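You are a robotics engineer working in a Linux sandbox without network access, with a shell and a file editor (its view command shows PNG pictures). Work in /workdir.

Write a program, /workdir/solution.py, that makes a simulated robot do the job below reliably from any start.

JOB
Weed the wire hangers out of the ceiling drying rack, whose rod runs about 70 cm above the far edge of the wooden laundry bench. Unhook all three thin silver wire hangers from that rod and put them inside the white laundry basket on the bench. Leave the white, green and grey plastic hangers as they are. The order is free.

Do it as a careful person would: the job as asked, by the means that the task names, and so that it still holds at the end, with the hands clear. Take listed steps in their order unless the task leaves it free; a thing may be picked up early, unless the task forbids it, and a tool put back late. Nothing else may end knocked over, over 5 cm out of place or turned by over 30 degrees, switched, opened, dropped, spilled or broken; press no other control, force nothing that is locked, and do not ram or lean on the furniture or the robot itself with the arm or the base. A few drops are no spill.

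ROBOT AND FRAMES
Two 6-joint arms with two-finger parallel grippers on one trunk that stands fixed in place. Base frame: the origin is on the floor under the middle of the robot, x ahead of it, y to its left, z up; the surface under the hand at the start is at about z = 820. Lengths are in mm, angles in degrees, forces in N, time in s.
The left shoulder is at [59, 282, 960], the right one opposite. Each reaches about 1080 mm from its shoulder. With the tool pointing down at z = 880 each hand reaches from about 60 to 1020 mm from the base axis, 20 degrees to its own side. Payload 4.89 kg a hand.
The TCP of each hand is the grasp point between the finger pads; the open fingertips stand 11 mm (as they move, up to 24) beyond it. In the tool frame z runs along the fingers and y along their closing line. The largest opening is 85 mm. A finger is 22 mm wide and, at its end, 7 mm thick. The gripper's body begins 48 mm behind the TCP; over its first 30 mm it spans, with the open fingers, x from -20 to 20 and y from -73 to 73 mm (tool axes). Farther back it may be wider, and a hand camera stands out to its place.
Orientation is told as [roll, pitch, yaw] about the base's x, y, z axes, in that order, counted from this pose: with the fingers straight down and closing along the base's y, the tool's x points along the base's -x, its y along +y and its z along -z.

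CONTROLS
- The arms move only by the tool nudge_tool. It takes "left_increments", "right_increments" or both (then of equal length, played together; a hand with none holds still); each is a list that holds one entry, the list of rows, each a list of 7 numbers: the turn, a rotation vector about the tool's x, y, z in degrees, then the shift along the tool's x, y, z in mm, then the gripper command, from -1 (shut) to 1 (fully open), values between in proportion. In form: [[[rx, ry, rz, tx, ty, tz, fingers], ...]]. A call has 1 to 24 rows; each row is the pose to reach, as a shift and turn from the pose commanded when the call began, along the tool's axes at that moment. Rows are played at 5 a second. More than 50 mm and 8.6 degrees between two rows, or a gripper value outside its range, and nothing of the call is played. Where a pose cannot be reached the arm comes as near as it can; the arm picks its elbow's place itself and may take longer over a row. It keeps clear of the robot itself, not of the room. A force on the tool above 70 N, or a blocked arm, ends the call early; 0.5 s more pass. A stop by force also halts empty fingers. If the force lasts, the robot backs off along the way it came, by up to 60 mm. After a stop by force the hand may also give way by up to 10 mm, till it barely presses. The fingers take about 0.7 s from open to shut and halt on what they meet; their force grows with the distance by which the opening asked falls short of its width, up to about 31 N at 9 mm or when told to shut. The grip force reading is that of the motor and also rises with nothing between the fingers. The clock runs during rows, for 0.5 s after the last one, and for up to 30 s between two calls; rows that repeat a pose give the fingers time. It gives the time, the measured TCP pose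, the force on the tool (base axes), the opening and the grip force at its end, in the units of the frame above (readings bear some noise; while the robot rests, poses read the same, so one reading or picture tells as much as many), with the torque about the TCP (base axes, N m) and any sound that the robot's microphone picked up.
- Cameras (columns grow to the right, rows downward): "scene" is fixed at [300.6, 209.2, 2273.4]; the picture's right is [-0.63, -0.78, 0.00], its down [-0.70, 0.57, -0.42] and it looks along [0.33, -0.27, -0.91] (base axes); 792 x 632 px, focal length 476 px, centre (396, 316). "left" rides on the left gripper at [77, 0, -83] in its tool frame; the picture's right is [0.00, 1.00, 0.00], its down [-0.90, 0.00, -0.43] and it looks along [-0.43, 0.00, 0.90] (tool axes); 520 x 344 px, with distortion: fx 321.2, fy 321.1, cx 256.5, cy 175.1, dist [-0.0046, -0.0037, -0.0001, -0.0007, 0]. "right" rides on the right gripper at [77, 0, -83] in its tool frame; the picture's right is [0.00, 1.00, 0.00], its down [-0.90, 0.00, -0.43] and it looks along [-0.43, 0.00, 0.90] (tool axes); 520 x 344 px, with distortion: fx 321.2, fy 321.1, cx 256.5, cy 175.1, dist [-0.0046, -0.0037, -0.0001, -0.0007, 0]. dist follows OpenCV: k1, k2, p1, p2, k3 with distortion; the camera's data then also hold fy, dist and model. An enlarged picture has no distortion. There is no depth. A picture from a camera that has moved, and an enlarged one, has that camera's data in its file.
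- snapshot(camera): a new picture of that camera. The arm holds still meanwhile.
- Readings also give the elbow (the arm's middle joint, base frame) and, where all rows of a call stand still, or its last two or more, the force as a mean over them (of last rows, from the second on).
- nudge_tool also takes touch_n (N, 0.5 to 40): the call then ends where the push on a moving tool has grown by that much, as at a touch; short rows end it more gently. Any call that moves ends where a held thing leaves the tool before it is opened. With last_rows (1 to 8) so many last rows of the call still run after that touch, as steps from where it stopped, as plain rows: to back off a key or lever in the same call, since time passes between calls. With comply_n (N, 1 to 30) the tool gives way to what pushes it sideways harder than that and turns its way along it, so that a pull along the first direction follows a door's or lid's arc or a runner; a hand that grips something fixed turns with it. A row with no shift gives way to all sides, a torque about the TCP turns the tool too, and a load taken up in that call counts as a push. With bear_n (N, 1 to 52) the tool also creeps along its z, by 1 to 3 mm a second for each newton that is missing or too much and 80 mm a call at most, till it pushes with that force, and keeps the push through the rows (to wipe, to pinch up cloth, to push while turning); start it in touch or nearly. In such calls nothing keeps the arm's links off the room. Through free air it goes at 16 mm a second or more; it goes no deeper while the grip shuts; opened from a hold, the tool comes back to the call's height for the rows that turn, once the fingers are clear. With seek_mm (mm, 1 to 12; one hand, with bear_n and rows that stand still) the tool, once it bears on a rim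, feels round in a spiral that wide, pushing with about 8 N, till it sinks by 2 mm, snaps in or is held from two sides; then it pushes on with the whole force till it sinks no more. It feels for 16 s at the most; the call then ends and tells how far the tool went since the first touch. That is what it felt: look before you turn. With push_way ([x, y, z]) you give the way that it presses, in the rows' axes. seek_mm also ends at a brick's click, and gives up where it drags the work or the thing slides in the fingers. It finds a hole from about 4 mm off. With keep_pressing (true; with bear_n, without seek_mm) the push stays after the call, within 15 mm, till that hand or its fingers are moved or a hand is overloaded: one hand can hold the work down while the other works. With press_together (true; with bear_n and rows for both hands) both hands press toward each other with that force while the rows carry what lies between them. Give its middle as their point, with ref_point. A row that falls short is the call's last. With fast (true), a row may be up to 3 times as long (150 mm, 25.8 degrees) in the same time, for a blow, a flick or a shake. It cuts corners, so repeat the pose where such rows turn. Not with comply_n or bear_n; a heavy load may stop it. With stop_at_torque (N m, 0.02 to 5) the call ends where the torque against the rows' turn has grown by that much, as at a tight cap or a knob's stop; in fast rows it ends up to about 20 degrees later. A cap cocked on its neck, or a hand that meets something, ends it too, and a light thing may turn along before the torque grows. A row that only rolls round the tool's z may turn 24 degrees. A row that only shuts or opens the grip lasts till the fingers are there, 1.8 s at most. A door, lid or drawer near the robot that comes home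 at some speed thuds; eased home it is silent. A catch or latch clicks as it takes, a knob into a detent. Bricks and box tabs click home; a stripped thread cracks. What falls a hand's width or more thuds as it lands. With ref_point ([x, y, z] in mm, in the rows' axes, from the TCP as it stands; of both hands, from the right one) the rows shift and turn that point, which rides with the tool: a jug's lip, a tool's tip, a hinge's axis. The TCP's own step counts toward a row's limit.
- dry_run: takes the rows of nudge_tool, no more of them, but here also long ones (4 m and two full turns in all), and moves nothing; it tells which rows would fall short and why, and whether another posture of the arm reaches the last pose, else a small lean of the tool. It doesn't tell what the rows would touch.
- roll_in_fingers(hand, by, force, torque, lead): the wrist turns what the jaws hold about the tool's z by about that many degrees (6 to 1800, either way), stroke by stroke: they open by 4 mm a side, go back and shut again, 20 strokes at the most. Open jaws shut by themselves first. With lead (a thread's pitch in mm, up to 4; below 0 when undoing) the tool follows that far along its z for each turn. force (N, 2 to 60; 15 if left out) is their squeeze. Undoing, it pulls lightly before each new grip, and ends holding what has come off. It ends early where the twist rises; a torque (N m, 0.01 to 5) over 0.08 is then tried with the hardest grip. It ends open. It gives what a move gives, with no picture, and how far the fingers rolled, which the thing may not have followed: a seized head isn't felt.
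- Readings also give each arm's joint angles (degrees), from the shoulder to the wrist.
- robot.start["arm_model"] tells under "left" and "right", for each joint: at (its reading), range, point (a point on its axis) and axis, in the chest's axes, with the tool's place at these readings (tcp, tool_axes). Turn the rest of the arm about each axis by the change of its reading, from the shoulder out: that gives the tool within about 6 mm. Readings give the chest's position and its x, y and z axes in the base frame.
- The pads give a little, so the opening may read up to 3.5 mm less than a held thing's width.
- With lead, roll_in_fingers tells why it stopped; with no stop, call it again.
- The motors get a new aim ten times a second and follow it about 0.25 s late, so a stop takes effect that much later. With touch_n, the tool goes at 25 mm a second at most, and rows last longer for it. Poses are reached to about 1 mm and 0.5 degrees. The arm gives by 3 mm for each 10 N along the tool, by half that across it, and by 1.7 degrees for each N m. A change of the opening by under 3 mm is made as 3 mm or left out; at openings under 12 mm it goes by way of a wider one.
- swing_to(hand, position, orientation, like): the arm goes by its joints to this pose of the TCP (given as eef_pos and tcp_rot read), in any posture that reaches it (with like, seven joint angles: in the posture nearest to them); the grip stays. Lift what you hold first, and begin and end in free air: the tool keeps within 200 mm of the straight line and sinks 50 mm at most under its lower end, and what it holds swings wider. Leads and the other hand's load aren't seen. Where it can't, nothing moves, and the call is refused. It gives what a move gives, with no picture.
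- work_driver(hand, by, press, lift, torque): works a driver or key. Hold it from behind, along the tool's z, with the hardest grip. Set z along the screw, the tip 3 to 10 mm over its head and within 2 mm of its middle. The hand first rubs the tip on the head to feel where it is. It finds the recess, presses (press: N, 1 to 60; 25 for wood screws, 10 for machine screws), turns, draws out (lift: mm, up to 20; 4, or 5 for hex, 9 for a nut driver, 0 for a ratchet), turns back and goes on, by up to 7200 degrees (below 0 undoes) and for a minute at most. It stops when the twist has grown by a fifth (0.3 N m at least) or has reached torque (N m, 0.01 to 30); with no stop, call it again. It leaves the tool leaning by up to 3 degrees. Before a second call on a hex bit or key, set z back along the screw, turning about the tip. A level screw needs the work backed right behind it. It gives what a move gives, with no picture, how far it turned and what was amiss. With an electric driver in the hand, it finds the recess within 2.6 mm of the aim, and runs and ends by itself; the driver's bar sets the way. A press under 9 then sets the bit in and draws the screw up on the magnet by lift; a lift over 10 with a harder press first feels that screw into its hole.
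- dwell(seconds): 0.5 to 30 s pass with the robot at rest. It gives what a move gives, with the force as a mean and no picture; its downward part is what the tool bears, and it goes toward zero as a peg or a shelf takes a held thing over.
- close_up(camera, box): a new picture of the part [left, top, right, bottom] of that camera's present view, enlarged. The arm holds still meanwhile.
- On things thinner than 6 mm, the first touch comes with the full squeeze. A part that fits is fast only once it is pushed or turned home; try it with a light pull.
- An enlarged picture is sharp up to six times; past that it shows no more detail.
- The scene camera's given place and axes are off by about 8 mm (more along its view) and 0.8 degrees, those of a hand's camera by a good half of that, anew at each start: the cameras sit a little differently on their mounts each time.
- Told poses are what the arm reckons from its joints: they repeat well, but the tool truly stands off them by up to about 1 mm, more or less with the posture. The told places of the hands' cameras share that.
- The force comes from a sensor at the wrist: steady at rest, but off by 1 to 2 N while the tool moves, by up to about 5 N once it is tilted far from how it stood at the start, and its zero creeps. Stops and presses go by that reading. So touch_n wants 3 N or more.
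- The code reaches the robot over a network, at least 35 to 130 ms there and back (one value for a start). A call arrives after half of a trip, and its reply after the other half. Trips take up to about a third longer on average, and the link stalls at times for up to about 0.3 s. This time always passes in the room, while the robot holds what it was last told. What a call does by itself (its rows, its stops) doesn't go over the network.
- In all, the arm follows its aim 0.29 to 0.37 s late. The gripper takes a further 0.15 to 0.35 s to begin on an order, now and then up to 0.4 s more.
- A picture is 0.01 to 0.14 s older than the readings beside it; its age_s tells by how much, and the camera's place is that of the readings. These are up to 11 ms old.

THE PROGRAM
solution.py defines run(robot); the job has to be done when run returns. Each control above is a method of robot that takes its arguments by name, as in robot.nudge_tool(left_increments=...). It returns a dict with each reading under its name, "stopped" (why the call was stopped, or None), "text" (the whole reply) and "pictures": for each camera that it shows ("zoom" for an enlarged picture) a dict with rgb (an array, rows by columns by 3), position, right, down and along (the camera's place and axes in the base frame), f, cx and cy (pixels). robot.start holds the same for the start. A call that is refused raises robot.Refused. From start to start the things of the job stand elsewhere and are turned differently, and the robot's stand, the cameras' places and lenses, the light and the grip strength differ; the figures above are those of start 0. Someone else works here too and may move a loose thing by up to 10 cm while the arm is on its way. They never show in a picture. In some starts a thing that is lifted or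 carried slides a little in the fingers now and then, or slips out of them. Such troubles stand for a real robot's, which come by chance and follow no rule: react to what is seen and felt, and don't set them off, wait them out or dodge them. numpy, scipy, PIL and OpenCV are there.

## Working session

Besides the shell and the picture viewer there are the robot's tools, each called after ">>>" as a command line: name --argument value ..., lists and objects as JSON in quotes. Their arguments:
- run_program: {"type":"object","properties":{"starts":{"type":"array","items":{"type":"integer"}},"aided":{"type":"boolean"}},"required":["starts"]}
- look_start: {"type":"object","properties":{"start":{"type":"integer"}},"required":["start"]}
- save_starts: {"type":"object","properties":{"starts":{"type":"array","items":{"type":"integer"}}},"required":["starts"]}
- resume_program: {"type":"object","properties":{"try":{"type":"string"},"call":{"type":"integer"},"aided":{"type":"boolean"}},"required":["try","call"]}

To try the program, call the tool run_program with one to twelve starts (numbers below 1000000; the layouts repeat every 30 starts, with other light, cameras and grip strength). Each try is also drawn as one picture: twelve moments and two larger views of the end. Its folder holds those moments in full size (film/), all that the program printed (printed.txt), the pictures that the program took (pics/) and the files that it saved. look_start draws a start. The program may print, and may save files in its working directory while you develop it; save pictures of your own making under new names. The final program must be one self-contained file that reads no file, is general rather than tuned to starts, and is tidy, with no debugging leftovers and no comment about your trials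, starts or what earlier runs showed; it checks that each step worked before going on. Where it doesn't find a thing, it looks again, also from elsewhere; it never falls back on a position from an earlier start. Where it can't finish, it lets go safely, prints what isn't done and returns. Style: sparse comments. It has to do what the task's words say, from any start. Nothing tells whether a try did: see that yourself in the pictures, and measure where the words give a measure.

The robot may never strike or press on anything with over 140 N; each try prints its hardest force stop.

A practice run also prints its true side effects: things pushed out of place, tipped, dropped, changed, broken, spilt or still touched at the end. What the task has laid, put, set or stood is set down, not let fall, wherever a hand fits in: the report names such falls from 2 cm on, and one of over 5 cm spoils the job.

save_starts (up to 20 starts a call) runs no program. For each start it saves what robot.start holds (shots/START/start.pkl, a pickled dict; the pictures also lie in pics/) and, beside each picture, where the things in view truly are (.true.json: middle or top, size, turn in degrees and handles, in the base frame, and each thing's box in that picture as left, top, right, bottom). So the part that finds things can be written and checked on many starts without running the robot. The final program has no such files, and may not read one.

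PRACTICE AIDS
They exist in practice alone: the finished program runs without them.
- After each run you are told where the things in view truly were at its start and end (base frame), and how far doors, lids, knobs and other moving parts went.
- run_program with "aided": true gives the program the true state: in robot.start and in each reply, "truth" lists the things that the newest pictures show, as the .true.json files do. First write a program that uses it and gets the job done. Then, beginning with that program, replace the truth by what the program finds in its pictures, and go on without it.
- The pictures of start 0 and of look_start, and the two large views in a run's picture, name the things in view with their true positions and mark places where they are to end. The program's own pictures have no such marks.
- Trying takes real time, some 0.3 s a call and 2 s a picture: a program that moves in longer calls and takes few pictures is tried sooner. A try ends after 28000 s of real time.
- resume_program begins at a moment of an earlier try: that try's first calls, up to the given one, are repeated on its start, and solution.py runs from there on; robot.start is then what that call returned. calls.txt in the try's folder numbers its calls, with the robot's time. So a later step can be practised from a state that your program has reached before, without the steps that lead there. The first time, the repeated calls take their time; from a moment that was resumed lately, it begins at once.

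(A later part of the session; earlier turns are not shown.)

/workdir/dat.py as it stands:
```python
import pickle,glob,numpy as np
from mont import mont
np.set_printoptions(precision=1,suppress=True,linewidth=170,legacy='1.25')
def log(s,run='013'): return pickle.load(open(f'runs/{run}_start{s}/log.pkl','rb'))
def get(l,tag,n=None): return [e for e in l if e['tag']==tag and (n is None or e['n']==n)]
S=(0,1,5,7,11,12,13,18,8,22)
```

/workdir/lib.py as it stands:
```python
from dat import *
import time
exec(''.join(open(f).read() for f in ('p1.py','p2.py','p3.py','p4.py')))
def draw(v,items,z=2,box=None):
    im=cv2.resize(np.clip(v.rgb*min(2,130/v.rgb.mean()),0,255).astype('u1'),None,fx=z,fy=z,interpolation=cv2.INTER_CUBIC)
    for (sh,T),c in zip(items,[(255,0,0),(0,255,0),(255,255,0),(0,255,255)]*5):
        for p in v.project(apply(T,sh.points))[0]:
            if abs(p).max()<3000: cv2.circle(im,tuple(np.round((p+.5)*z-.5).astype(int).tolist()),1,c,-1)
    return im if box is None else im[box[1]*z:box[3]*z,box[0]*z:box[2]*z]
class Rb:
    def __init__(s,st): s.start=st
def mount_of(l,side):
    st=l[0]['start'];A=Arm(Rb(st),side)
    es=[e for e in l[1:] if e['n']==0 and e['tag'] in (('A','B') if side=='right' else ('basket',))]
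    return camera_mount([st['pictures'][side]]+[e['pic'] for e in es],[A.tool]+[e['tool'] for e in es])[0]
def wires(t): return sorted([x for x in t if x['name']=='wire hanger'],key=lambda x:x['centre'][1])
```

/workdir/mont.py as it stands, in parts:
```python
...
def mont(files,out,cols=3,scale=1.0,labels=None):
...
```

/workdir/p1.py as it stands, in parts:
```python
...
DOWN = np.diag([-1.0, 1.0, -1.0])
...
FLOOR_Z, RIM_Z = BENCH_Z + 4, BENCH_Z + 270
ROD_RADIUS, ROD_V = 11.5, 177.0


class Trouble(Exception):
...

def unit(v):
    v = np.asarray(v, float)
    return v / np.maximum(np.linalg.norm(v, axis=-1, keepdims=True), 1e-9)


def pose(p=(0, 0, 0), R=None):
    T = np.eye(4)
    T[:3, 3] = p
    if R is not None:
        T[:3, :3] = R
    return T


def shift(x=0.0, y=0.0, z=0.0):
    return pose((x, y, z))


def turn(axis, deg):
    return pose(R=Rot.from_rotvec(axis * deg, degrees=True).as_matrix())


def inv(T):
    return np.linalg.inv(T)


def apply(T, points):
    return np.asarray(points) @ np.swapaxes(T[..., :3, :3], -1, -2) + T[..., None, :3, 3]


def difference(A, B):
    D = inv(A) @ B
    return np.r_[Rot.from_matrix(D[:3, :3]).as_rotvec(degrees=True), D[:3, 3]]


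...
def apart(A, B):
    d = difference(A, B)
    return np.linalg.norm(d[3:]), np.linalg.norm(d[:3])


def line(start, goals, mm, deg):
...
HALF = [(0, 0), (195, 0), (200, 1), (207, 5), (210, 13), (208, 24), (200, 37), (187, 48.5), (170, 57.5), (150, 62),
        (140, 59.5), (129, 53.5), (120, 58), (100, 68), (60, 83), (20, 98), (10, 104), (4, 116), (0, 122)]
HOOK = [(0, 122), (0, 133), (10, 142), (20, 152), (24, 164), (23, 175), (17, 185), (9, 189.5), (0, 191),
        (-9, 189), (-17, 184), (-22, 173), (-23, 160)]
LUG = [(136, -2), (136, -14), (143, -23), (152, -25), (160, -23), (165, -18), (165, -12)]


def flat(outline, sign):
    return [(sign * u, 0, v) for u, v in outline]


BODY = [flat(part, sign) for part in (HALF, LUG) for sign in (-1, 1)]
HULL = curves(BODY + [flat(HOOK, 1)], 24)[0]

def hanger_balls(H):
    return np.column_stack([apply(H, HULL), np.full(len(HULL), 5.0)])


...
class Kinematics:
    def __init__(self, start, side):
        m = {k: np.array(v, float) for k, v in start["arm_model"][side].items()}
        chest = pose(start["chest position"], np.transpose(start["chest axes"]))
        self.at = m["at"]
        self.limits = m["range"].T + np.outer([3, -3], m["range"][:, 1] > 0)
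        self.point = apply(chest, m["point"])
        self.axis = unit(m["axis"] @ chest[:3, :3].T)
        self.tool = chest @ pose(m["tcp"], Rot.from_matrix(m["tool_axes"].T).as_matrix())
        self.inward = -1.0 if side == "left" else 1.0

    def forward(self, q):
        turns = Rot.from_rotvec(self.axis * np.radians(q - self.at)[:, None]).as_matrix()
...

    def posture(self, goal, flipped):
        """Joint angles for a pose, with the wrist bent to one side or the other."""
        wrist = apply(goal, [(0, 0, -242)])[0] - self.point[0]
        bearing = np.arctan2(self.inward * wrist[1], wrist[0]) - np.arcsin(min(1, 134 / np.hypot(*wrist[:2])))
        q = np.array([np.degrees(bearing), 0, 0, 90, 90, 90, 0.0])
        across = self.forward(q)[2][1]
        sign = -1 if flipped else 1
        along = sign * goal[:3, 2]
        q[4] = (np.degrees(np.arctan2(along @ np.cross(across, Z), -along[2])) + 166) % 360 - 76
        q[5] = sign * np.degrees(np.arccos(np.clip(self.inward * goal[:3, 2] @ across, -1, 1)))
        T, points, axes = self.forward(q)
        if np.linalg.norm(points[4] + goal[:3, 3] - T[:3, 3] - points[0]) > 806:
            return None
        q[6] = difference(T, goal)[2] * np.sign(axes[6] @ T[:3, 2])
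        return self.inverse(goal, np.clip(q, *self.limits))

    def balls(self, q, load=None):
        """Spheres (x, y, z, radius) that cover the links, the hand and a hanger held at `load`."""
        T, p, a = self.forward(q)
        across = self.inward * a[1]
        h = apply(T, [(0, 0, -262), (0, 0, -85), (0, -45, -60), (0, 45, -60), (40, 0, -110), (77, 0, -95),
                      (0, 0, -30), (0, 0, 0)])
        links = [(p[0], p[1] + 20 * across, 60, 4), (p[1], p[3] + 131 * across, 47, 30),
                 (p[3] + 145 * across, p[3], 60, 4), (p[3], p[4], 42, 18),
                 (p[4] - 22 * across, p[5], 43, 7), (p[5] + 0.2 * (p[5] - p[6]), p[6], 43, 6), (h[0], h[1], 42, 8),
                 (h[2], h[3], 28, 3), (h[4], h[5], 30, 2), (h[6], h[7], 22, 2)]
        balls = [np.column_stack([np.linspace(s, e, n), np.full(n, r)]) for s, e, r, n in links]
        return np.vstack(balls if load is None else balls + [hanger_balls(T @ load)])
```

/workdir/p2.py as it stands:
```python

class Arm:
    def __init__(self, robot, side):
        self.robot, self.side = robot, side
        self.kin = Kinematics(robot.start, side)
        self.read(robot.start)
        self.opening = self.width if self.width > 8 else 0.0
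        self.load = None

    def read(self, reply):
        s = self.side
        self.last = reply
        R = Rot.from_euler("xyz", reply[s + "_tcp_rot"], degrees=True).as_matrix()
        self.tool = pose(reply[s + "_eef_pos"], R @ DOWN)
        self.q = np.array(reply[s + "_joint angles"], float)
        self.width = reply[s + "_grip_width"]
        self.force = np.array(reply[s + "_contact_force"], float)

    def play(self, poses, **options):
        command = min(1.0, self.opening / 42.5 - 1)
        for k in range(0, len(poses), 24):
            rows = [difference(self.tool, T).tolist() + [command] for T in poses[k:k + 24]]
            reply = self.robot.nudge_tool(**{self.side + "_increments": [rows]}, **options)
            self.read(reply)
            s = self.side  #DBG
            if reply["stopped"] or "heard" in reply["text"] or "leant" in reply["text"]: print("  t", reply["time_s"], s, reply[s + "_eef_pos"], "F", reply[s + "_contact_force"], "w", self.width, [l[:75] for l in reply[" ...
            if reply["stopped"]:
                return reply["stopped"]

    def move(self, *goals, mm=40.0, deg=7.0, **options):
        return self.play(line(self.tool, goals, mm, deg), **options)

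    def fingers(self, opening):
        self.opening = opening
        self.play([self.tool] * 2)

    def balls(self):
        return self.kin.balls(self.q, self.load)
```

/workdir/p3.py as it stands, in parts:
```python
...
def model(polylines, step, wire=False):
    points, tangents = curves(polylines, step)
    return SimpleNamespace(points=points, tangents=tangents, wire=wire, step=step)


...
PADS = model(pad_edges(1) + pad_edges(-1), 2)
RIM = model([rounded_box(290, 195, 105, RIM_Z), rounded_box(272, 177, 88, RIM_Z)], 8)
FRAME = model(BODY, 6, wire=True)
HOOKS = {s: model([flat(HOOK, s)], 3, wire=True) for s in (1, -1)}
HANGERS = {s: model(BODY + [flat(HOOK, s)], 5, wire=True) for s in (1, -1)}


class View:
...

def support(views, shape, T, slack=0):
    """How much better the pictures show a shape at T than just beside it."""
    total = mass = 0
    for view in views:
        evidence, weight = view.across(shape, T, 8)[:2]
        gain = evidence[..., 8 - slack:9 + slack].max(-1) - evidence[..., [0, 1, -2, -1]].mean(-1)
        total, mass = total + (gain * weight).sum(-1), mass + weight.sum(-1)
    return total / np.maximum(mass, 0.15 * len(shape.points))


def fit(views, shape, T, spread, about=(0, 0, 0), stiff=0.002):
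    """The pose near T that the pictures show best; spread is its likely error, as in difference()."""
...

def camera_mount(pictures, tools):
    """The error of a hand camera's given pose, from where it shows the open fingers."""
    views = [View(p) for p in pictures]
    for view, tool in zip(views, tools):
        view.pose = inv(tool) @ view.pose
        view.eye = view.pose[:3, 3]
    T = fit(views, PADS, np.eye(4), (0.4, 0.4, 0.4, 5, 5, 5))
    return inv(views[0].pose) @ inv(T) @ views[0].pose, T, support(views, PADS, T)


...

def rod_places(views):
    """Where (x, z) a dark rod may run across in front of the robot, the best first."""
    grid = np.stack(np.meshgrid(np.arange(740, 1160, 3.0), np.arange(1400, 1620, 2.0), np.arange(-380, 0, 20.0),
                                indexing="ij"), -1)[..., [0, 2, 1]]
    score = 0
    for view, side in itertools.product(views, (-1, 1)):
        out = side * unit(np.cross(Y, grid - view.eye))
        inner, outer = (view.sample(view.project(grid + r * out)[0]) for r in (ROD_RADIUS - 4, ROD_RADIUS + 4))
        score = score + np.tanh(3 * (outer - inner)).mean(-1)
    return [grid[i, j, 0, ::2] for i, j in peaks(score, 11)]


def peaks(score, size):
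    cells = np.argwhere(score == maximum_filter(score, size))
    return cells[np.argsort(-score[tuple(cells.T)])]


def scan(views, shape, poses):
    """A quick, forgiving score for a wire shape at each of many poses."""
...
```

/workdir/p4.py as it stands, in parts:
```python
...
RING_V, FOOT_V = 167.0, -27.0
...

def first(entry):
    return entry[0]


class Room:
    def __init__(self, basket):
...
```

View /workdir/v/a.png

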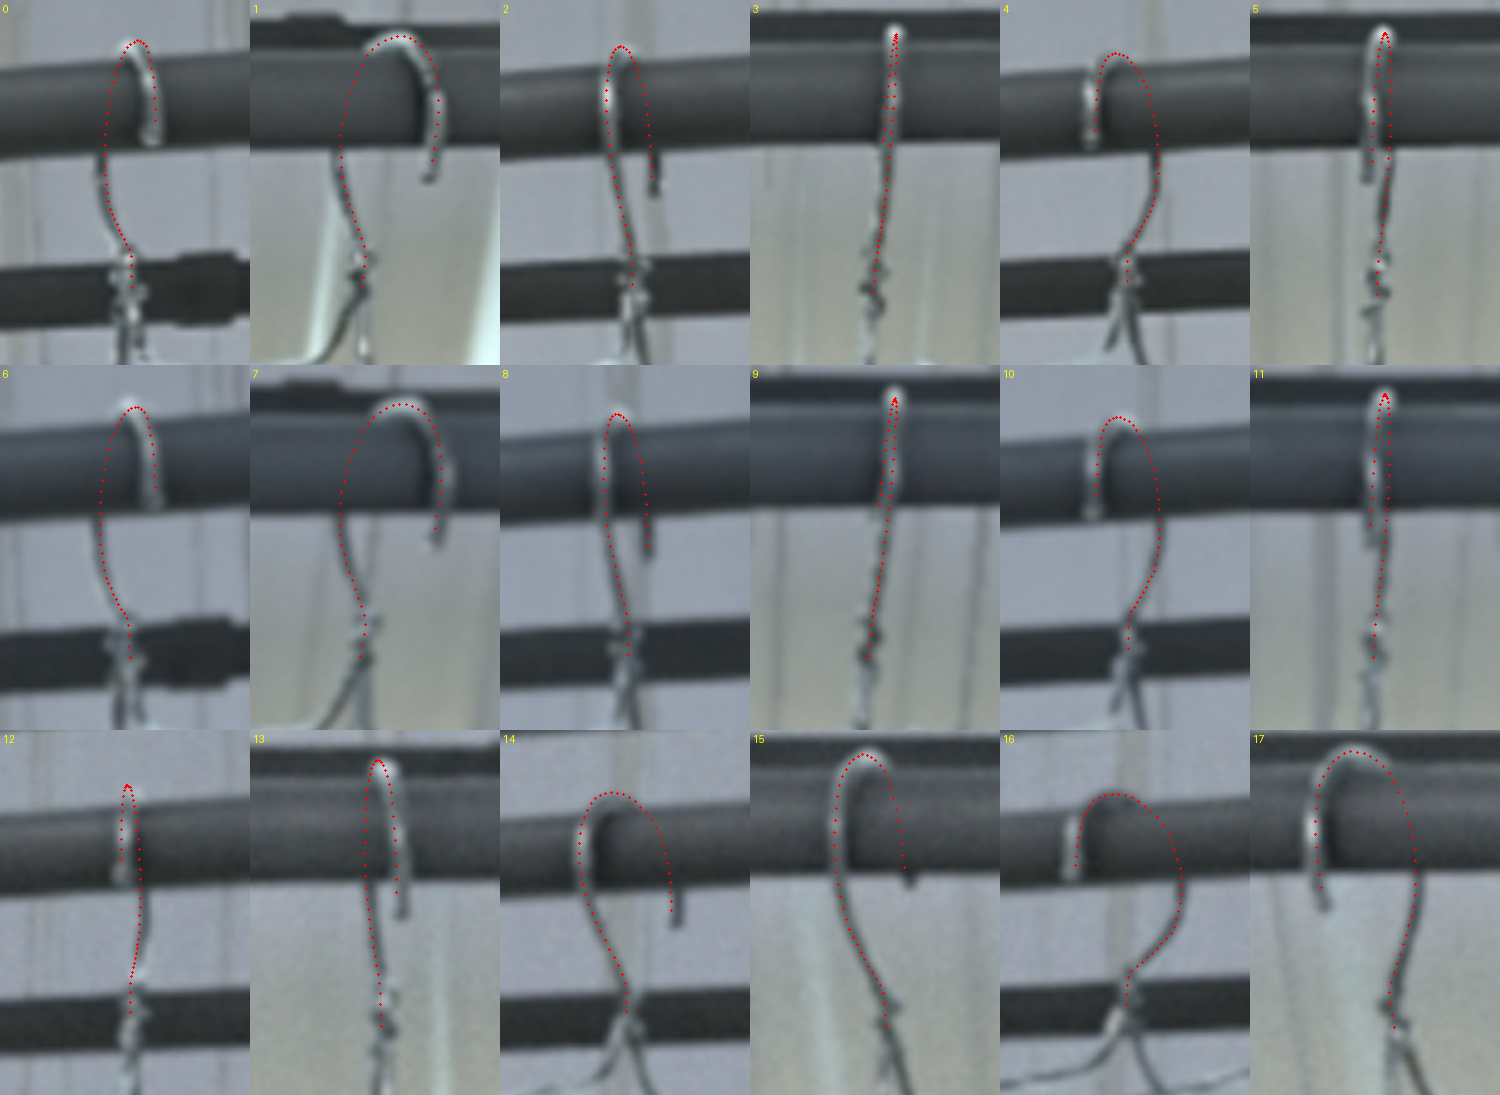

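```bash
cd /workdir && sed -i 's/(-9, 189), (-17, 184), (-22, 173), (-23, 160)\]/(-9, 189), (-17, 184), (-23, 174), (-25, 164), (-23, 156)]/' p1.py && cat > w1.py <<'E'
from lib import *
ims=[]
for s,n in ((7,1),(18,2)):
    l=log(s)
    for tag in ('basket','grip','off','meet','near','entry','flat','free'):
        e=get(l,tag,n)
        if e: ims.append(e[0]['pic']['rgb'])
mont(ims,'v/a.png',4,.8)
for s in S: print(s,[e['tag'] for e in log(s)][-1],len(log(s)))
E
python w1.py
```

```text
0 free 35
1 taken 10
5 taken 10
7 free 35
11 free 35
12 free 35
13 free 35
18 free 35
8 taken 32
22 free 35
```

View /workdir/v/a.png

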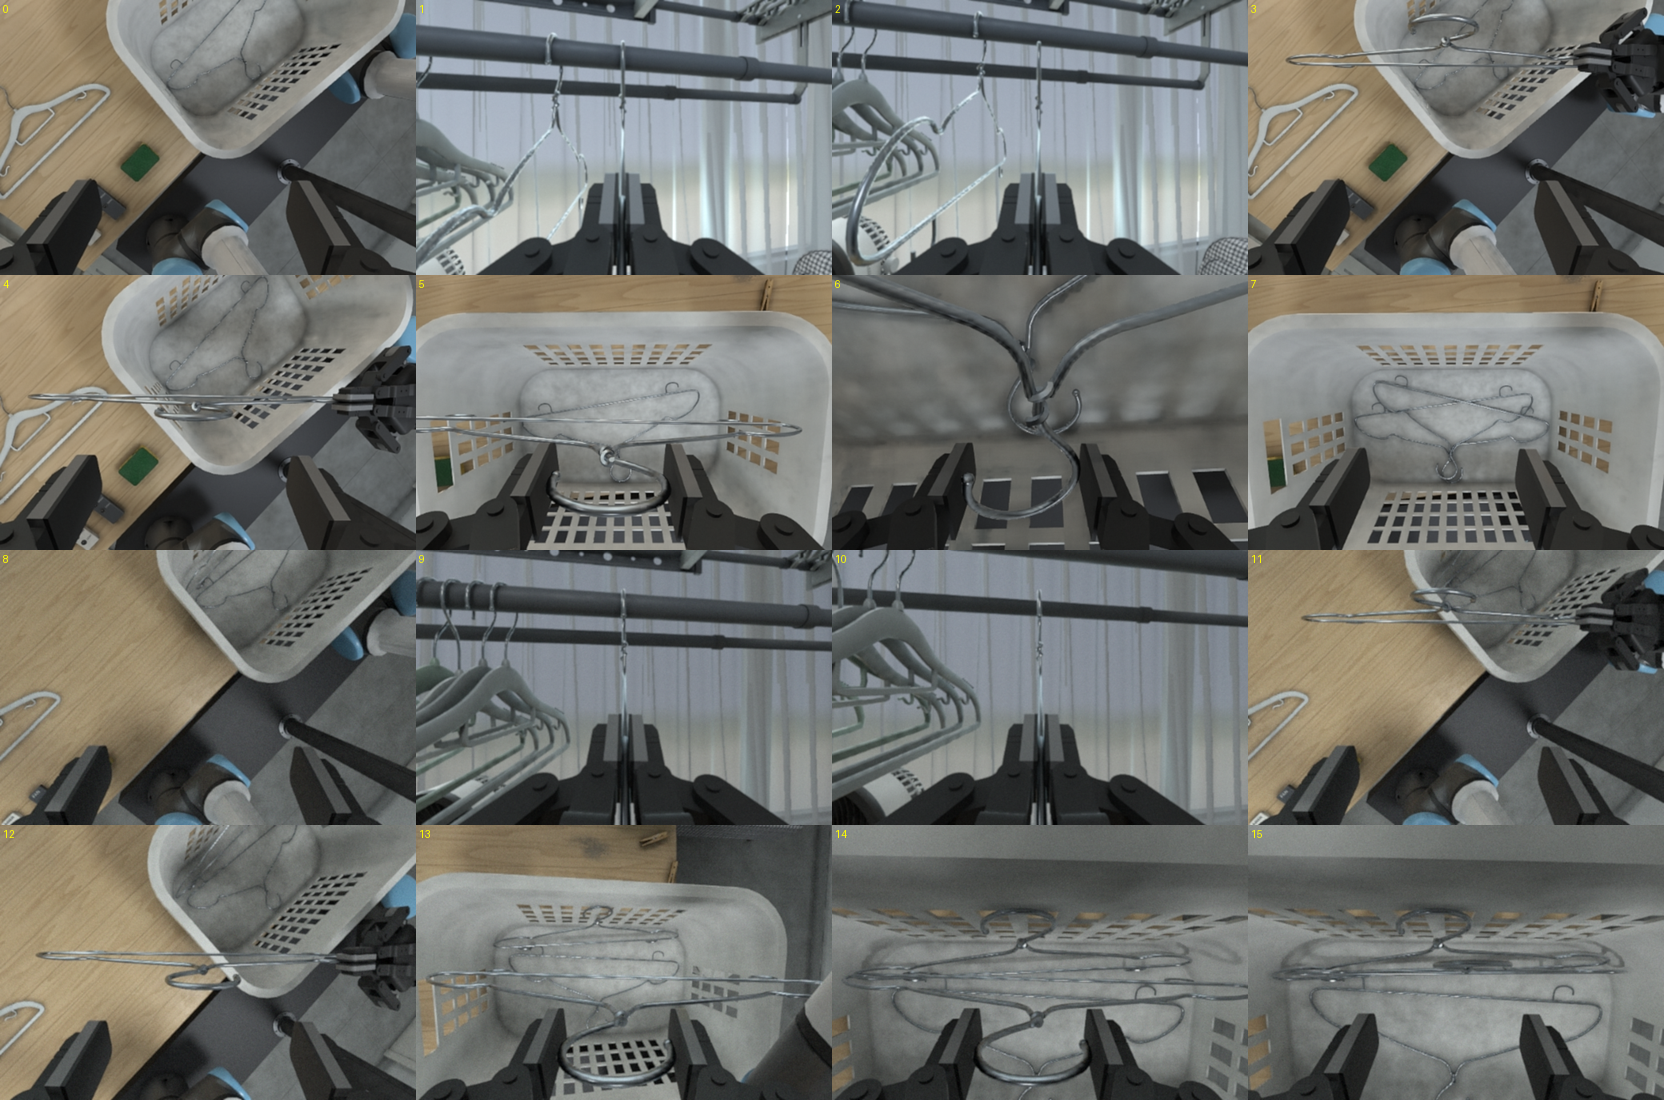

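```bash
cd /workdir && cat >> lib.py <<'E'
def err(H,t):
    c=apply(H,[(0,0,83)])[0];w=wires(t)
    if not w: return None
    x=min(w,key=lambda x:np.linalg.norm(x['centre']-c));return (x['centre']-c)@H[:3,:3]
E
cat > w6.py <<'E'
from lib import *
ims=[]
for s in S:
    l=log(s);m=mount_of(l,'left');t0=time.time()
    for n in range(3):
        if not get(l,'near',n): continue
        es=[get(l,t,n)[0] for t in ('meet','near')];vs=[View(e['pic'],m) for e in es];k=es[0]['s'];M=es[0]['expect']
        c=[fit(vs,HANGERS[k],M@shift(-200,0,25)@turn(Y,a)@shift(200,0,-25),(1,3,1,5,3,5),(-200,0,25)) for a in (0,6,12,18)]
        sc=[support(vs,HANGERS[k],H,2) for H in c];H=c[np.argmax(sc)]
        o=[s,n,np.array(sc)*100,difference(M,H),err(H,es[1]['truth'])]
        for tag in('taken','entry'):
          for e in get(l,tag,n):
            v=View(e['pic'],m)
            k2=k*round(np.sign((inv(es[1]['tool'])@M)[1,0])*np.sign((inv(e['tool'])@e['expect'])[1,0]))
            c=[fit([v],HANGERS[k2],e['expect']@shift(z=167)@turn(Y,a)@shift(z=-167),(3,4,3,1,3,3),(0,0,167)) for a in (0,-10,10)]
            sc=[support([v],HANGERS[k2],H,2) for H in c];H=c[np.argmax(sc)]
            o+=['\n     ',tag,np.array(sc)*100,difference(e['expect']@shift(z=167),H@shift(z=167)),err(H,e['truth'])]
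            if tag=='entry' and s in (7,18,11,22): ims.append(draw(v,[(HANGERS[k2],H)],2,(0,100,520,344)))
        print(*o)
mont(ims,'v/a.png',3,.6)
E
python w6.py
```

```text
0 0 [49.  48.9 49.8 35.5] [-1.   0.4 -0.5 -3.3 -1.8 -0.8] [1.  0.2 1.3] 
      taken [57.6 57.3 58.2] [-1.1  1.6 -0.1 -0.8  1.9 -1.9] [ 2.7 -0.6  1. ] 
      entry [52.6 53.4 50.9] [-0.5  0.4 -0.3 -0.8 -0.5  3.2] [ 0.7  1.9 -3.9]
0 1 [49.1 49.2 49.4 36.2] [-0.5  1.2 -0.3 -3.5 -1.   0.9] [ 2.2  0.3 -1.8] 
      taken [59.5 57.6 58.8] [-0.2 -0.7 -0.1 -0.5  1.2 -1.3] [ 1.5 -0.4  1. ] 
      entry [50.5 52.9 50.9] [ 0.2 -0.3  0.1 -0.  -0.6  1.7] [ 0.4  1.6 -2.1]
0 2 [49.7 48.4 47.6 35.5] [-0.3  0.5 -0.2 -1.1 -1.4  0.7] [ 1.4  0.2 -1.3] 
      taken [53.7 54.5 54.3] [ 0.1 -0.1 -1.  -0.8 -0.1  0.5] [-0.3  0.  -1.5] 
      entry [45.4 46.2 45.5] [ 0.4  0.1 -0.8 -0.6 -1.   0.8] [ 0.   0.8 -1.9]
1 0 [53.4 53.  54.  29.8] [ 1.4  1.6  0.2 -3.7 -1.6 -2.7] [0.7 0.2 1.4] 
      taken [58.7 59.4 56.5] [ 1.7 -1.4 -0.3 -0.7 -3.8  1.2] [-1.7  0.9 -0.9]
5 0 [48.4 48.5 47.6 47.8] [ -0.4  13.4   0.1 -12.4  -3.2 -42.5] [ 2.2  3.3 -4.4] 
      taken [55.9 55.6 55.5] [ 0.1 -2.1  0.2  0.1 -0.9 -1.9] [-0.8  1.8 -1.6]
7 0 [48.5 47.2 48.1 48.4] [  0.4   3.3  -0.2  -1.5  -0.5 -16.1] [-1.3  1.1  4.1] 
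      taken [50.1 50.3 50.9] [ 0.1  0.4 -0.1  0.2 -2.9 -2.4] [ 1.1  1.7 -0. ] 
      entry [52.2 50.6 52.7] [ 0.2  1.5  0.  -0.4 -2.7 -2.1] [3.4 0.8 0.5]
7 1 [45.  44.2 44.7 27. ] [-0.1  0.5 -0.3 -0.5 -2.8 -2.1] [0.6 1.3 3.1] 
      taken [52.5 52.5 51.4] [-0.1 -0.2 -0.7  0.2 -1.8  0.7] [-1.4  1.5 -0.2] 
      entry [51.1 50.9 47.4] [ 0.3 -4.8 -1.6  0.2 -2.9  0.4] [ 1.   1.9 -2.5]
7 2 [44.9 44.9 44.1 30. ] [-0.2  1.5 -0.5 -1.8 -2.9 -1.4] [0.7 1.2 1.5] 
      taken [51.6 50.  51.3] [ 0.1  0.8 -0.4 -0.6 -1.6  0.2] [ 0.2  1.6 -0.9] 
      entry [48.5 49.6 48.6] [ 0.4  2.4 -1.4 -0.1 -2.2 -1.7] [-1.9  1.6 -0.1]
11 0 [46.7 46.3 46.5 27.9] [ 1.1  1.1  0.5 -2.2  2.6 -5.3] [ 1.2 -0.2  4.2] 
      taken [54.8 55.1 55.2] [ 1.7  0.4  0.7  0.1 -3.4 -1.2] [0.1 0.4 0.2] 
      entry [50.5 52.2 50.8] [ 1.7 -1.3  0.6 -1.1 -3.7  0.5] [-1.   0.1 -1.2]
11 1 [42.9 42.8 42.9 42.6] [-0.1  3.4 -0.1 -3.7 -0.5 -9.3] [ 0.2 -0.4  3.5] 
      taken [53.2 53.6 54.3] [ 0.9  0.1  0.1  0.9 -0.9 -0.3] [-1.5  0.8 -1.4] 
      entry [46.7 49.2 39.3] [ 0.5 -9.9 -2.5 -0.4 -0.4 -1.2] [-1.9  0.8 -3.2]
11 2 [37.7 37.6 39.5 38.4] [ -0.7   6.9   0.   -6.1  -0.2 -23.7] [ 0.5 -0.3  3.7] 
      taken [54.3 54.3 52.9] [-0.1 -2.5 -0.3 -0.3 -1.  -1.9] [-0.7 -0.5  1.3] 
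      entry [47.5 44.4 46.7] [ 0.3  6.3  1.5  0.3 -2.7 -0.5] [ 0.3  1.7 -3.1]
12 0 [49.1 48.  49.1 37.7] [ 0.1  1.6 -0.1 -3.6 -2.  -0.8] [1.9 1.4 1.2] 
      taken [57.8 56.4 57.6] [-0.1  2.   0.1 -0.6 -0.  -1.8] [1.4 0.1 1.2] 
      entry [62.9 62.8 62.5] [ 0.5  1.2 -0.  -0.5 -1.8 -0.4] [1.2 1.1 0.5]
12 1 [47.5 47.9 49.3 48.3] [-0.6  0.3 -0.  -1.6 -2.2  5.1] [ 2.   1.4 -6.9] 
      taken [59.7 57.1 59.3] [ 0.2 -0.9  0.5  0.1  0.4  0.5] [ 0.2  0.8 -1.2] 
      entry [61.1 61.1 61.2] [ 0.5 -0.2  0.5  0.2 -0.5 -0.1] [-0.1  1.1 -0.3]
12 2 [48.5 49.3 47.7 40.1] [ 0.4  1.   0.4 -1.8  0.2 -0.3] [ 0.   1.1 -0.8] 
      taken [56.7 56.4 56.2] [ 0.4 -0.2  0.6 -1.8 -1.  -2.8] [ 2.4 -0.6  2.7] 
      entry [61.2 61.2 61.2] [ 1.2 -0.3  0.6  0.1 -2.9 -0.6] [0.  0.5 1.3]
13 0 [48.2 48.  48.8 48.4] [-1.   4.7  0.3 -5.5 -1.1 -9. ] [ 2.6 -0.3 -2.2] 
      taken [58.2 57.7 59.4] [-0.7 -0.6 -0.1 -0.3  1.7 -2.3] [ 0.8 -0.2  0.5] 
      entry [56.9 56.4 55.4] [-0.9 -0.6 -0.  -0.6  1.2 -0.3] [ 0.9  0.6 -2. ]
13 1 [46.3 46.8 46.8 49. ] [ -1.    9.5   0.3  -8.6  -1.9 -21.6] [ 3.2 -0.1 -3.9] 
      taken [61.1 62.1 62.6] [-0.2 -2.4  0.5 -0.3 -0.6 -1.7] [-0.3  0.1 -1.1] 
      entry [55.6 55.5 55.6] [-0.4 -2.5  0.2 -0.3 -0.4  1.8] [-0.6  0.7 -4.6]
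13 2 [48.4 49.1 48.3 48.3] [  0.4   4.1   0.8  -1.5   1.  -15.6] [-0.   0.9  0.2] 
      taken [62.  61.1 60.3] [ 0.5 -1.   0.1 -0.2 -0.2 -3.6] [ 0.8 -0.8  0.8] 
      entry [54.2 54.5 55.2] [ 0.4  4.9  1.   0.1 -1.8  0.2] [ 2.3  0.6 -4.9]
18 0 [46.2 44.9 44.3 29.9] [ 0.9  0.5 -0.5 -0.2  1.7 -2.5] [ 1.  -0.9  3.8] 
      taken [58.4 58.5 59.1] [ 1.3  1.3 -0.5 -0.9 -2.  -2. ] [ 0.7 -0.2  1.3] 
      entry [52.  51.5 51.7] [ 0.5  4.4 -0.5  0.6 -1.3 -0.8] [ 1.  -0.4 -0.1]
18 1 [42.8 44.1 44.5 44.8] [  0.7   9.8   0.2 -11.2   2.5 -23.4] [ 2.7 -0.9  0.5] 
      taken [58.2 57.5 57.5] [ 1.7 -2.4 -0.3  0.3 -3.1 -2.4] [-1.1  0.2 -0. ] 
      entry [51.3 50.6 49.6] [ 0.9 -6.3 -0.8  0.2 -1.7 -3.2] [ 0.3 -0.1 -0.3]
18 2 [43.8 43.8 44.  33.9] [-0.8  4.7 -0.4 -5.7 -1.7 -7.6] [ 2.  -0.8 -0.7] 
      taken [57.1 57.  56.8] [-0.7 -1.1 -0.6 -0.  -0.2 -0.7] [-1.   0.4 -0.8] 
      entry [50.4 51.4 51.5] [-1.4  3.8 -0.5  0.6  1.8 -2.7] [ 0.5 -0.7  0.6]
8 0 [48.6 48.7 48.2 48. ] [  0.1   8.5   0.2  -7.5   1.2 -32.6] [ 0.3 -0.4  2.9] 
      taken [61.5 61.1 61.7] [ 1.1 -0.8 -0.1 -0.4 -2.7  0.5] [ 1.5  0.9 -4.3] 
      entry [59.7 58.4 61.9] [ 0.4  8.6  2.6  0.8 -1.8 -1.8] [ 2.2  2.1 -7.7]
8 1 [50.2 51.  48.9 48. ] [  0.5   4.8   0.1  -2.2   2.  -15.7] [-0.5 -1.2  1.4] 
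      taken [62.2 61.4 61.6] [ 1.3 -1.7  0.2 -0.6 -2.  -2.5] [ 0.1 -0.4  0.3] 
      entry [57.8 57.2 58.6] [ 0.9  0.8  0.6  0.4 -1.6  0.1] [ 1.5  0.2 -2.1]
8 2 [46.4 47.9 48.  48.2] [  0.5  13.7   0.7 -12.9   2.4 -49. ] [ 0.3 -0.4  1.8] 
      taken [58.9 59.2 59.3] [ 1.2 -0.6  0.5  0.4 -2.5 -1.6] [ 2.   1.2 -3.2]
22 0 [45.7 45.1 42.5 29.5] [ 0.8  0.4 -0.4 -1.4  0.8 -3.7] [-0.  -0.3  3.3] 
      taken [47.3 46.5 46.6] [-0.  -0.5 -0.1 -0.2  0.3 -1.3] [-1.  -0.9  1.8] 
      entry [46.8 47.3 47.1] [ 0.3 -1.9 -0.4 -1.  -0.7  0.3] [-2.8  0.1 -0.7]
22 1 [40.1 40.8 40.6 40.5] [-0.3  4.6  0.1 -5.7 -1.9 -9.9] [ 2.1 -0.1  0.6] 
      taken [48.4 49.7 49.4] [ 0.7 -2.7 -0.4  1.3  0.3 -0.1] [-3.   0.5 -1.8] 
      entry [48.8 48.  49. ] [ 0.9 -6.2 -1.2 -0.  -0.3 -2.2] [ 1.3  1.5 -2.6]
22 2 [40.5 39.7 40.5 39.3] [ -0.9   7.8  -0.7  -7.7  -3.1 -31.3] [0.7 0.4 6.6] 
      taken [49.5 48.6 45.9] [-0.3 -1.4 -0.5 -0.3 -0.3 -2.9] [-0.4  0.6  0.1] 
      entry [45.2 44.4 45.7] [ 0.3  5.7 -0.9 -0.6 -2.3 -2.8] [ 1.7  1.7 -3.6]
```

View /workdir/v/a.png

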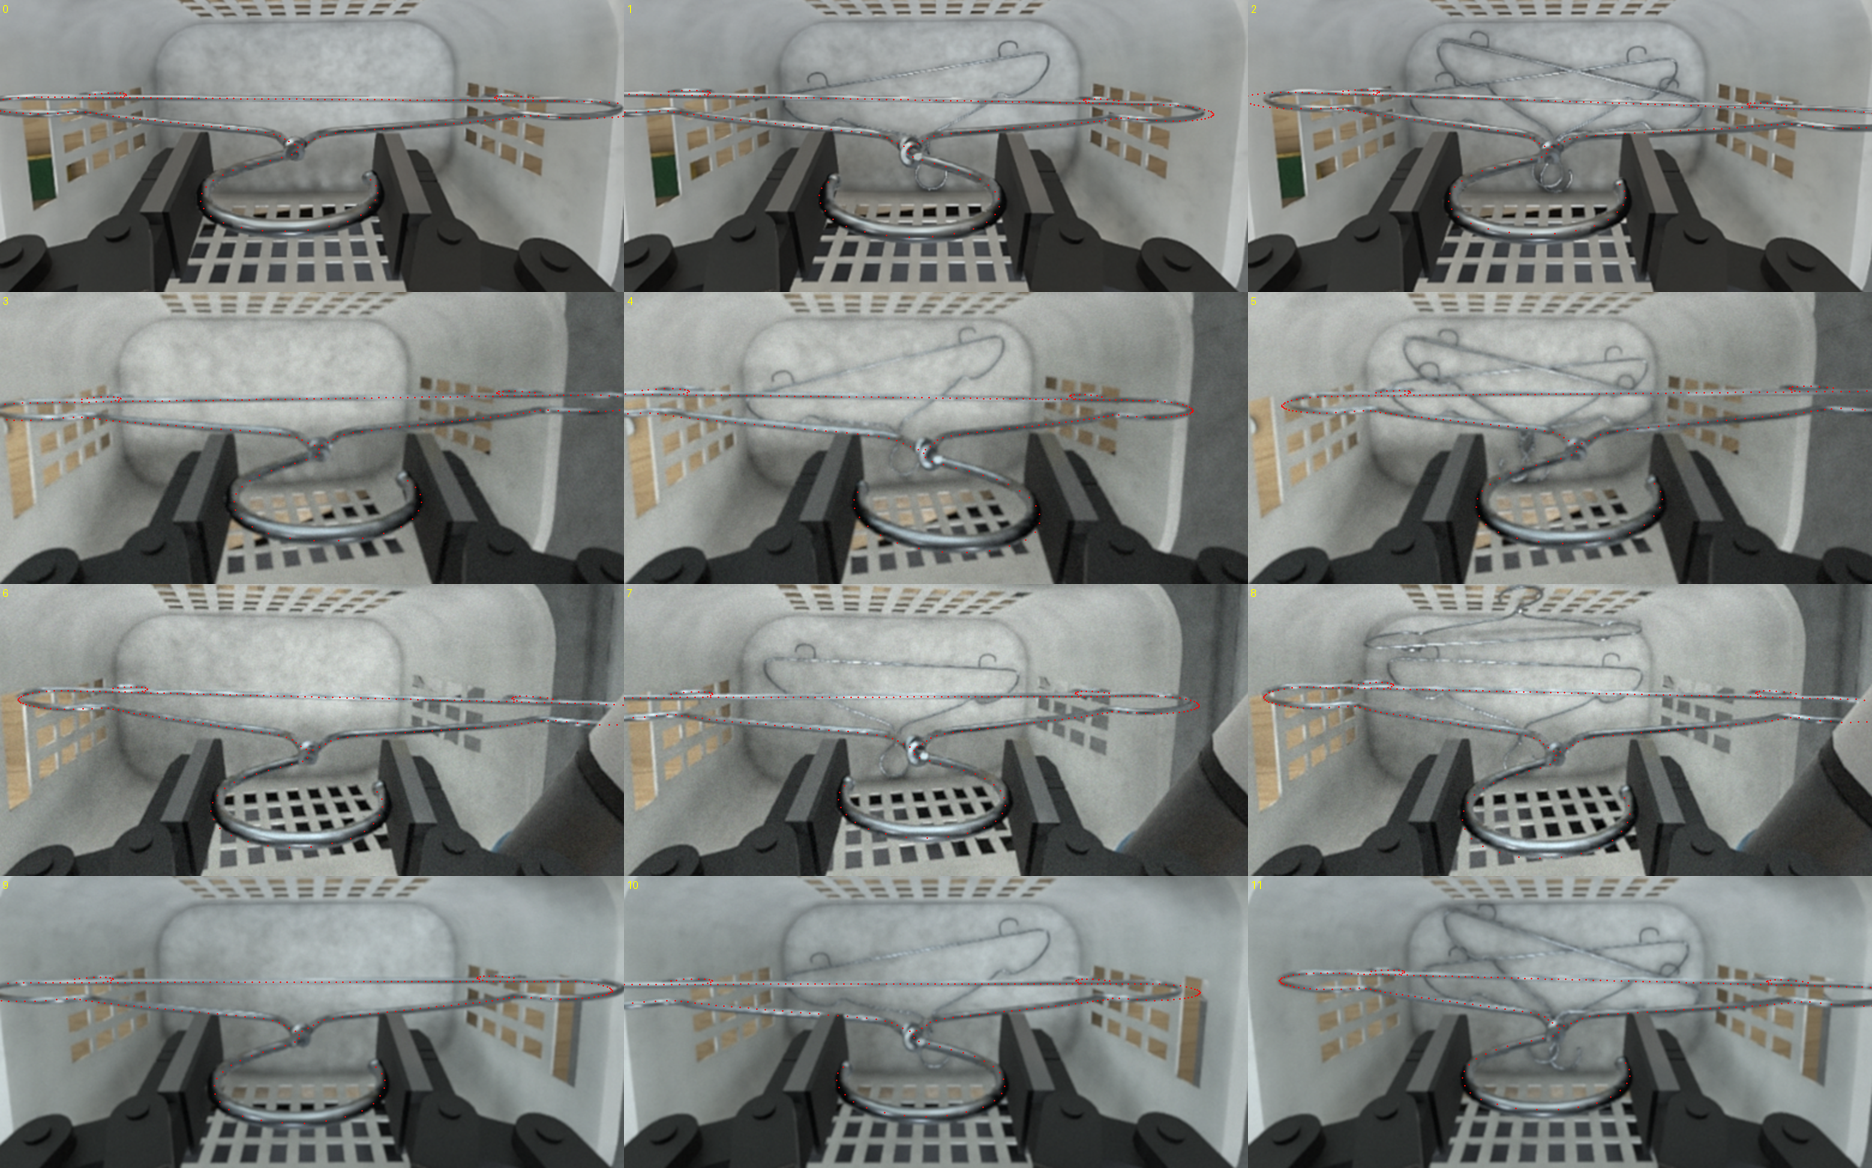

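```bash
cd /workdir && mkdir -p old && cp p1.py p2.py p3.py p4.py old/ && python - <<'E'
s=open('p1.py').read()
s=s.replace('''def hanger_balls(H):
    return np.column_stack([apply(H, HULL), np.full(len(HULL), 5.0)])
''','''RING, PIVOT = (0, 0, RING_V), (-200, 0, 25)


def hanger_balls(H):
    points = apply(H, HULL).reshape(-1, 3)
    return np.column_stack([points, np.full(len(points), 5.0)])
''').replace("24)[0]\n\n\nRING,","24)[0]\nRING,")
s=s.replace('''def turn(axis, deg):
    return pose(R=Rot.from_rotvec(axis * deg, degrees=True).as_matrix())
''','''def turn(axis, deg, about=(0, 0, 0)):
    R = Rot.from_rotvec(axis * deg, degrees=True).as_matrix()
    return pose(about - R @ about, R)
''').replace("ROD_RADIUS, ROD_V = 11.5, 177.0\n","ROD_RADIUS = 11.5\n").replace("LUG = [(136","ROD_V, RING_V, FOOT_V = 177.0, 167.0, -27.0\nLUG = [(136")
s=s.replace("ROD_V, RING_V, FOOT_V = 177.0, 167.0, -27.0\nLUG = [(136, -2), (136, -14), (143, -23), (152, -25), (160, -23), (165, -18), (165, -12)]\n","LUG = [(136, -2), (136, -14), (143, -23), (152, -25), (160, -23), (165, -18), (165, -12)]\nROD_V, RING_V, FOOT_V = 177.0, 167.0, -27.0\n")
s=s.replace('''def unit(v):''','''def first(entry):
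    return entry[0]


def unit(v):''')
open('p1.py','w').write(s)

s=open('p2.py').read()
s=s.replace('''        self.inward = -1.0 if side == "left" else 1.0
''','''        self.inward = -1.0 if side == "left" else 1.0
        self.bend = -self.inward
''').replace('''    def posture(self, goal, flipped):
        """Joint angles for a pose, with the wrist bent to one side or the other."""''','''    def posture(self, goal):
        """Joint angles for a pose, elbow up and the wrist bent to the side that this arm works with."""''').replace('''        sign = -1 if flipped else 1
        along = sign *''','''        along = self.bend *''').replace("q[5] = sign *","q[5] = self.bend *").replace("20 * across, 60, 4)","20 * across, 72, 4)")
a=s.index('class Arm')
s=s[:a]+'''class Arm:
    def __init__(self, robot, side):
        self.robot, self.side = robot, side
        self.kin = Kinematics(robot.start, side)
        self.read(robot.start)
        self.opening = OPEN
        self.load = None
        self.mount = camera_mount(robot.start["pictures"][side], self.tool)

    def read(self, reply):
        s = self.side
        R = Rot.from_euler("xyz", reply[s + "_tcp_rot"], degrees=True).as_matrix()
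        self.tool = pose(reply[s + "_eef_pos"], R @ DOWN)
        self.q = np.array(reply[s + "_joint angles"], float)
        self.width = reply[s + "_grip_width"]

    def play(self, poses, **options):
        """True if the tool got to the last of the poses."""
        command = 2 * self.opening / OPEN - 1
        for k in range(0, len(poses), 24):
            part = poses[k:k + 24]
            rows = [difference(self.tool, T).tolist() + [command] for T in part]
            reply = self.robot.nudge_tool(**{self.side + "_increments": [rows]}, **options)
            self.read(reply)
            mm, deg = apart(self.tool, part[-1])
            if reply["stopped"] or mm > 8 or deg > 4:
                note("short", self.side, reply["stopped"], round(mm), round(deg), reply[self.side + "_contact_force"])  #DBG
                return False
        return True

    def attempt(self, *goals, mm=40.0, deg=7.0, **options):
        return self.play(line(self.tool, goals, mm, deg), **options)

    def move(self, *goals, **options):
        if not self.attempt(*goals, **options):
            raise Trouble(f"the {self.side} arm was stopped on its way")

    def fingers(self, opening):
        self.opening = opening
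        self.play([self.tool] * 2)

    def look(self):
        return View(self.robot.snapshot(camera=self.side)["pictures"][self.side], self.mount)

    def balls(self):
        return self.kin.balls(self.q, self.load)
'''
open('p2.py','w').write(s)
s=open('p1.py').read()
s=s.replace("ROD_RADIUS = 11.5\n","ROD_RADIUS = 11.5\nOPEN = 85.0\n")
open('p1.py','w').write(s)

s=open('p3.py').read()
a=s.index('def camera_mount');b=s.index('def rod_places')
s=s[:a]+'''def camera_mount(picture, tool):
    """The error of a hand camera's given pose, from where it shows the open fingers."""
    view = View(picture)
    return inv(view.pose) @ tool @ inv(fit([view], PADS, tool, (0.4, 0.4, 0.4, 5, 5, 5))) @ view.pose


def best_fit(views, shape, guesses, spread, about=(0, 0, 0)):
    poses = [fit(views, shape, T, spread, about) for T in guesses]
    return max(((support(views, shape, T), T) for T in poses), key=first)


'''+s[b:]
s=s.replace("def support(views, shape, T, slack=0):","def support(views, shape, T, slack=2):")
s=s.replace('''FRAME = model(BODY, 6, wire=True)
HOOKS = {s: model([flat(HOOK, s)], 3, wire=True) for s in (1, -1)}
HANGERS = {s: model(BODY + [flat(HOOK, s)], 5, wire=True) for s in (1, -1)}
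''','''SKETCH, FRAME = model(BODY, 12, wire=True), model(BODY, 6, wire=True)
ENDS = [flat(HALF[2:8], s) for s in (1, -1)]
NECKS = {s: model([flat([(4, 137), (18, 150)], s)], 2, wire=True) for s in (1, -1)}
HANGERS = {s: model(BODY + 3 * ENDS + 2 * [flat(HOOK, s)], 5, wire=True) for s in (1, -1)}
''').replace(", wire=wire, step=step)",", wire=wire)")
s+='''

def hangers_on(views, rod):
    """The wire hangers on a rod at (x, z), the surest first; hook is 1 where a hook opens toward the robot, else -1."""
    places = np.array([shift(rod[0], y, rod[1] - ROD_V) for y in range(-620, 300, 3)])
    poses = places[:, None] @ np.array([turn(Z, yaw) for yaw in np.arange(-45, 46, 1.5)])
    fits = [fit(views, FRAME, poses[i, j], (0.5, 0.5, 1.5, 4, 4, 4)) for i, j in peaks(scan(views, SKETCH, poses), 9)[:8]]
    scores = [np.sort([support([view], FRAME, H) for view in views])[:2].mean() for H in fits]
    note("rod", rod, [(round(H[1, 3]), round(s, 2)) for s, H in zip(scores, fits)])  #DBG
    found = []
    for score, H in sorted(zip(scores, fits), key=first, reverse=True):
        if score > 0.35 and all(abs(H[1, 3] - other.pose[1, 3]) > 10 for other in found):
            hook = max(NECKS, key=lambda s: support(views, NECKS[s], H, 1))
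            note("neck", [round(support(views, NECKS[s], H, 1), 2) for s in (1, -1)], H=H)  #DBG
            found.append(SimpleNamespace(pose=H, hook=hook))
    return found
'''
open('p3.py','w').write(s)
E
cat u2.py; sed -n 1,40p runs/013_start0/calls.txt | cut -c1-200
```

```text
exec(open('p1.py').read()+open('p2.py').read()+open('p4.py').read())
import pickle,time
from t3 import truth
np.set_printoptions(precision=0,suppress=True,linewidth=170,legacy='1.25')
for s,dx,dy in [(s,0,0) for s in (0,1,3,5,7,11,12,15,24)]+[(5,0,-100),(1,80,0),(0,0,-100),(0,80,0),(12,0,100)]:
    d=pickle.load(open(f'shots/{s}/start.pkl','rb'));t=truth(s)
    b=[x for x in t if 'laundry' in x['name']][0];B=shift(dx,dy)@shift(*b['centre'][:2])@turn(Z,b['yaw'])
    KL,KR=Kinematics(d,'left'),Kinematics(d,'right');W=Room(B);t0=time.time()
    try:
        p=W.lay_plan(KL)
        print(s,dx,dy,p.dbg)
        m=W.meeting(KR,KL,p)
    except Trouble as e: print(s,dx,dy,e)
1 7.8 s nudge_tool
2 13.3 s nudge_tool
3 18.0 s nudge_tool
4 18.1 s snapshot
5 18.1 s snapshot
6 19.9 s nudge_tool
7 19.9 s snapshot
8 21.7 s nudge_tool
9 21.7 s snapshot
10 23.9 s nudge_tool
11 25.1 s nudge_tool
12 26.8 s nudge_tool
13 27.9 s dwell
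14 29.6 s nudge_tool
15 29.7 s snapshot
16 33.6 s nudge_tool
17 35.2 s nudge_tool
18 36.3 s dwell
19 36.4 s snapshot
20 39.9 s nudge_tool
21 45.4 s nudge_tool
22 45.5 s snapshot
23 46.8 s nudge_tool
24 46.9 s snapshot
25 48.4 s nudge_tool
26 50.7 s nudge_tool
27 52.4 s nudge_tool
28 53.6 s nudge_tool
29 57.0 s nudge_tool
30 57.0 s snapshot
31 62.9 s nudge_tool
32 67.0 s nudge_tool
33 67.0 s snapshot
34 70.0 s nudge_tool
35 73.2 s nudge_tool
36 76.5 s nudge_tool
37 82.8 s nudge_tool
38 82.9 s snapshot
39 84.4 s nudge_tool
40 87.9 s nudge_tool
```

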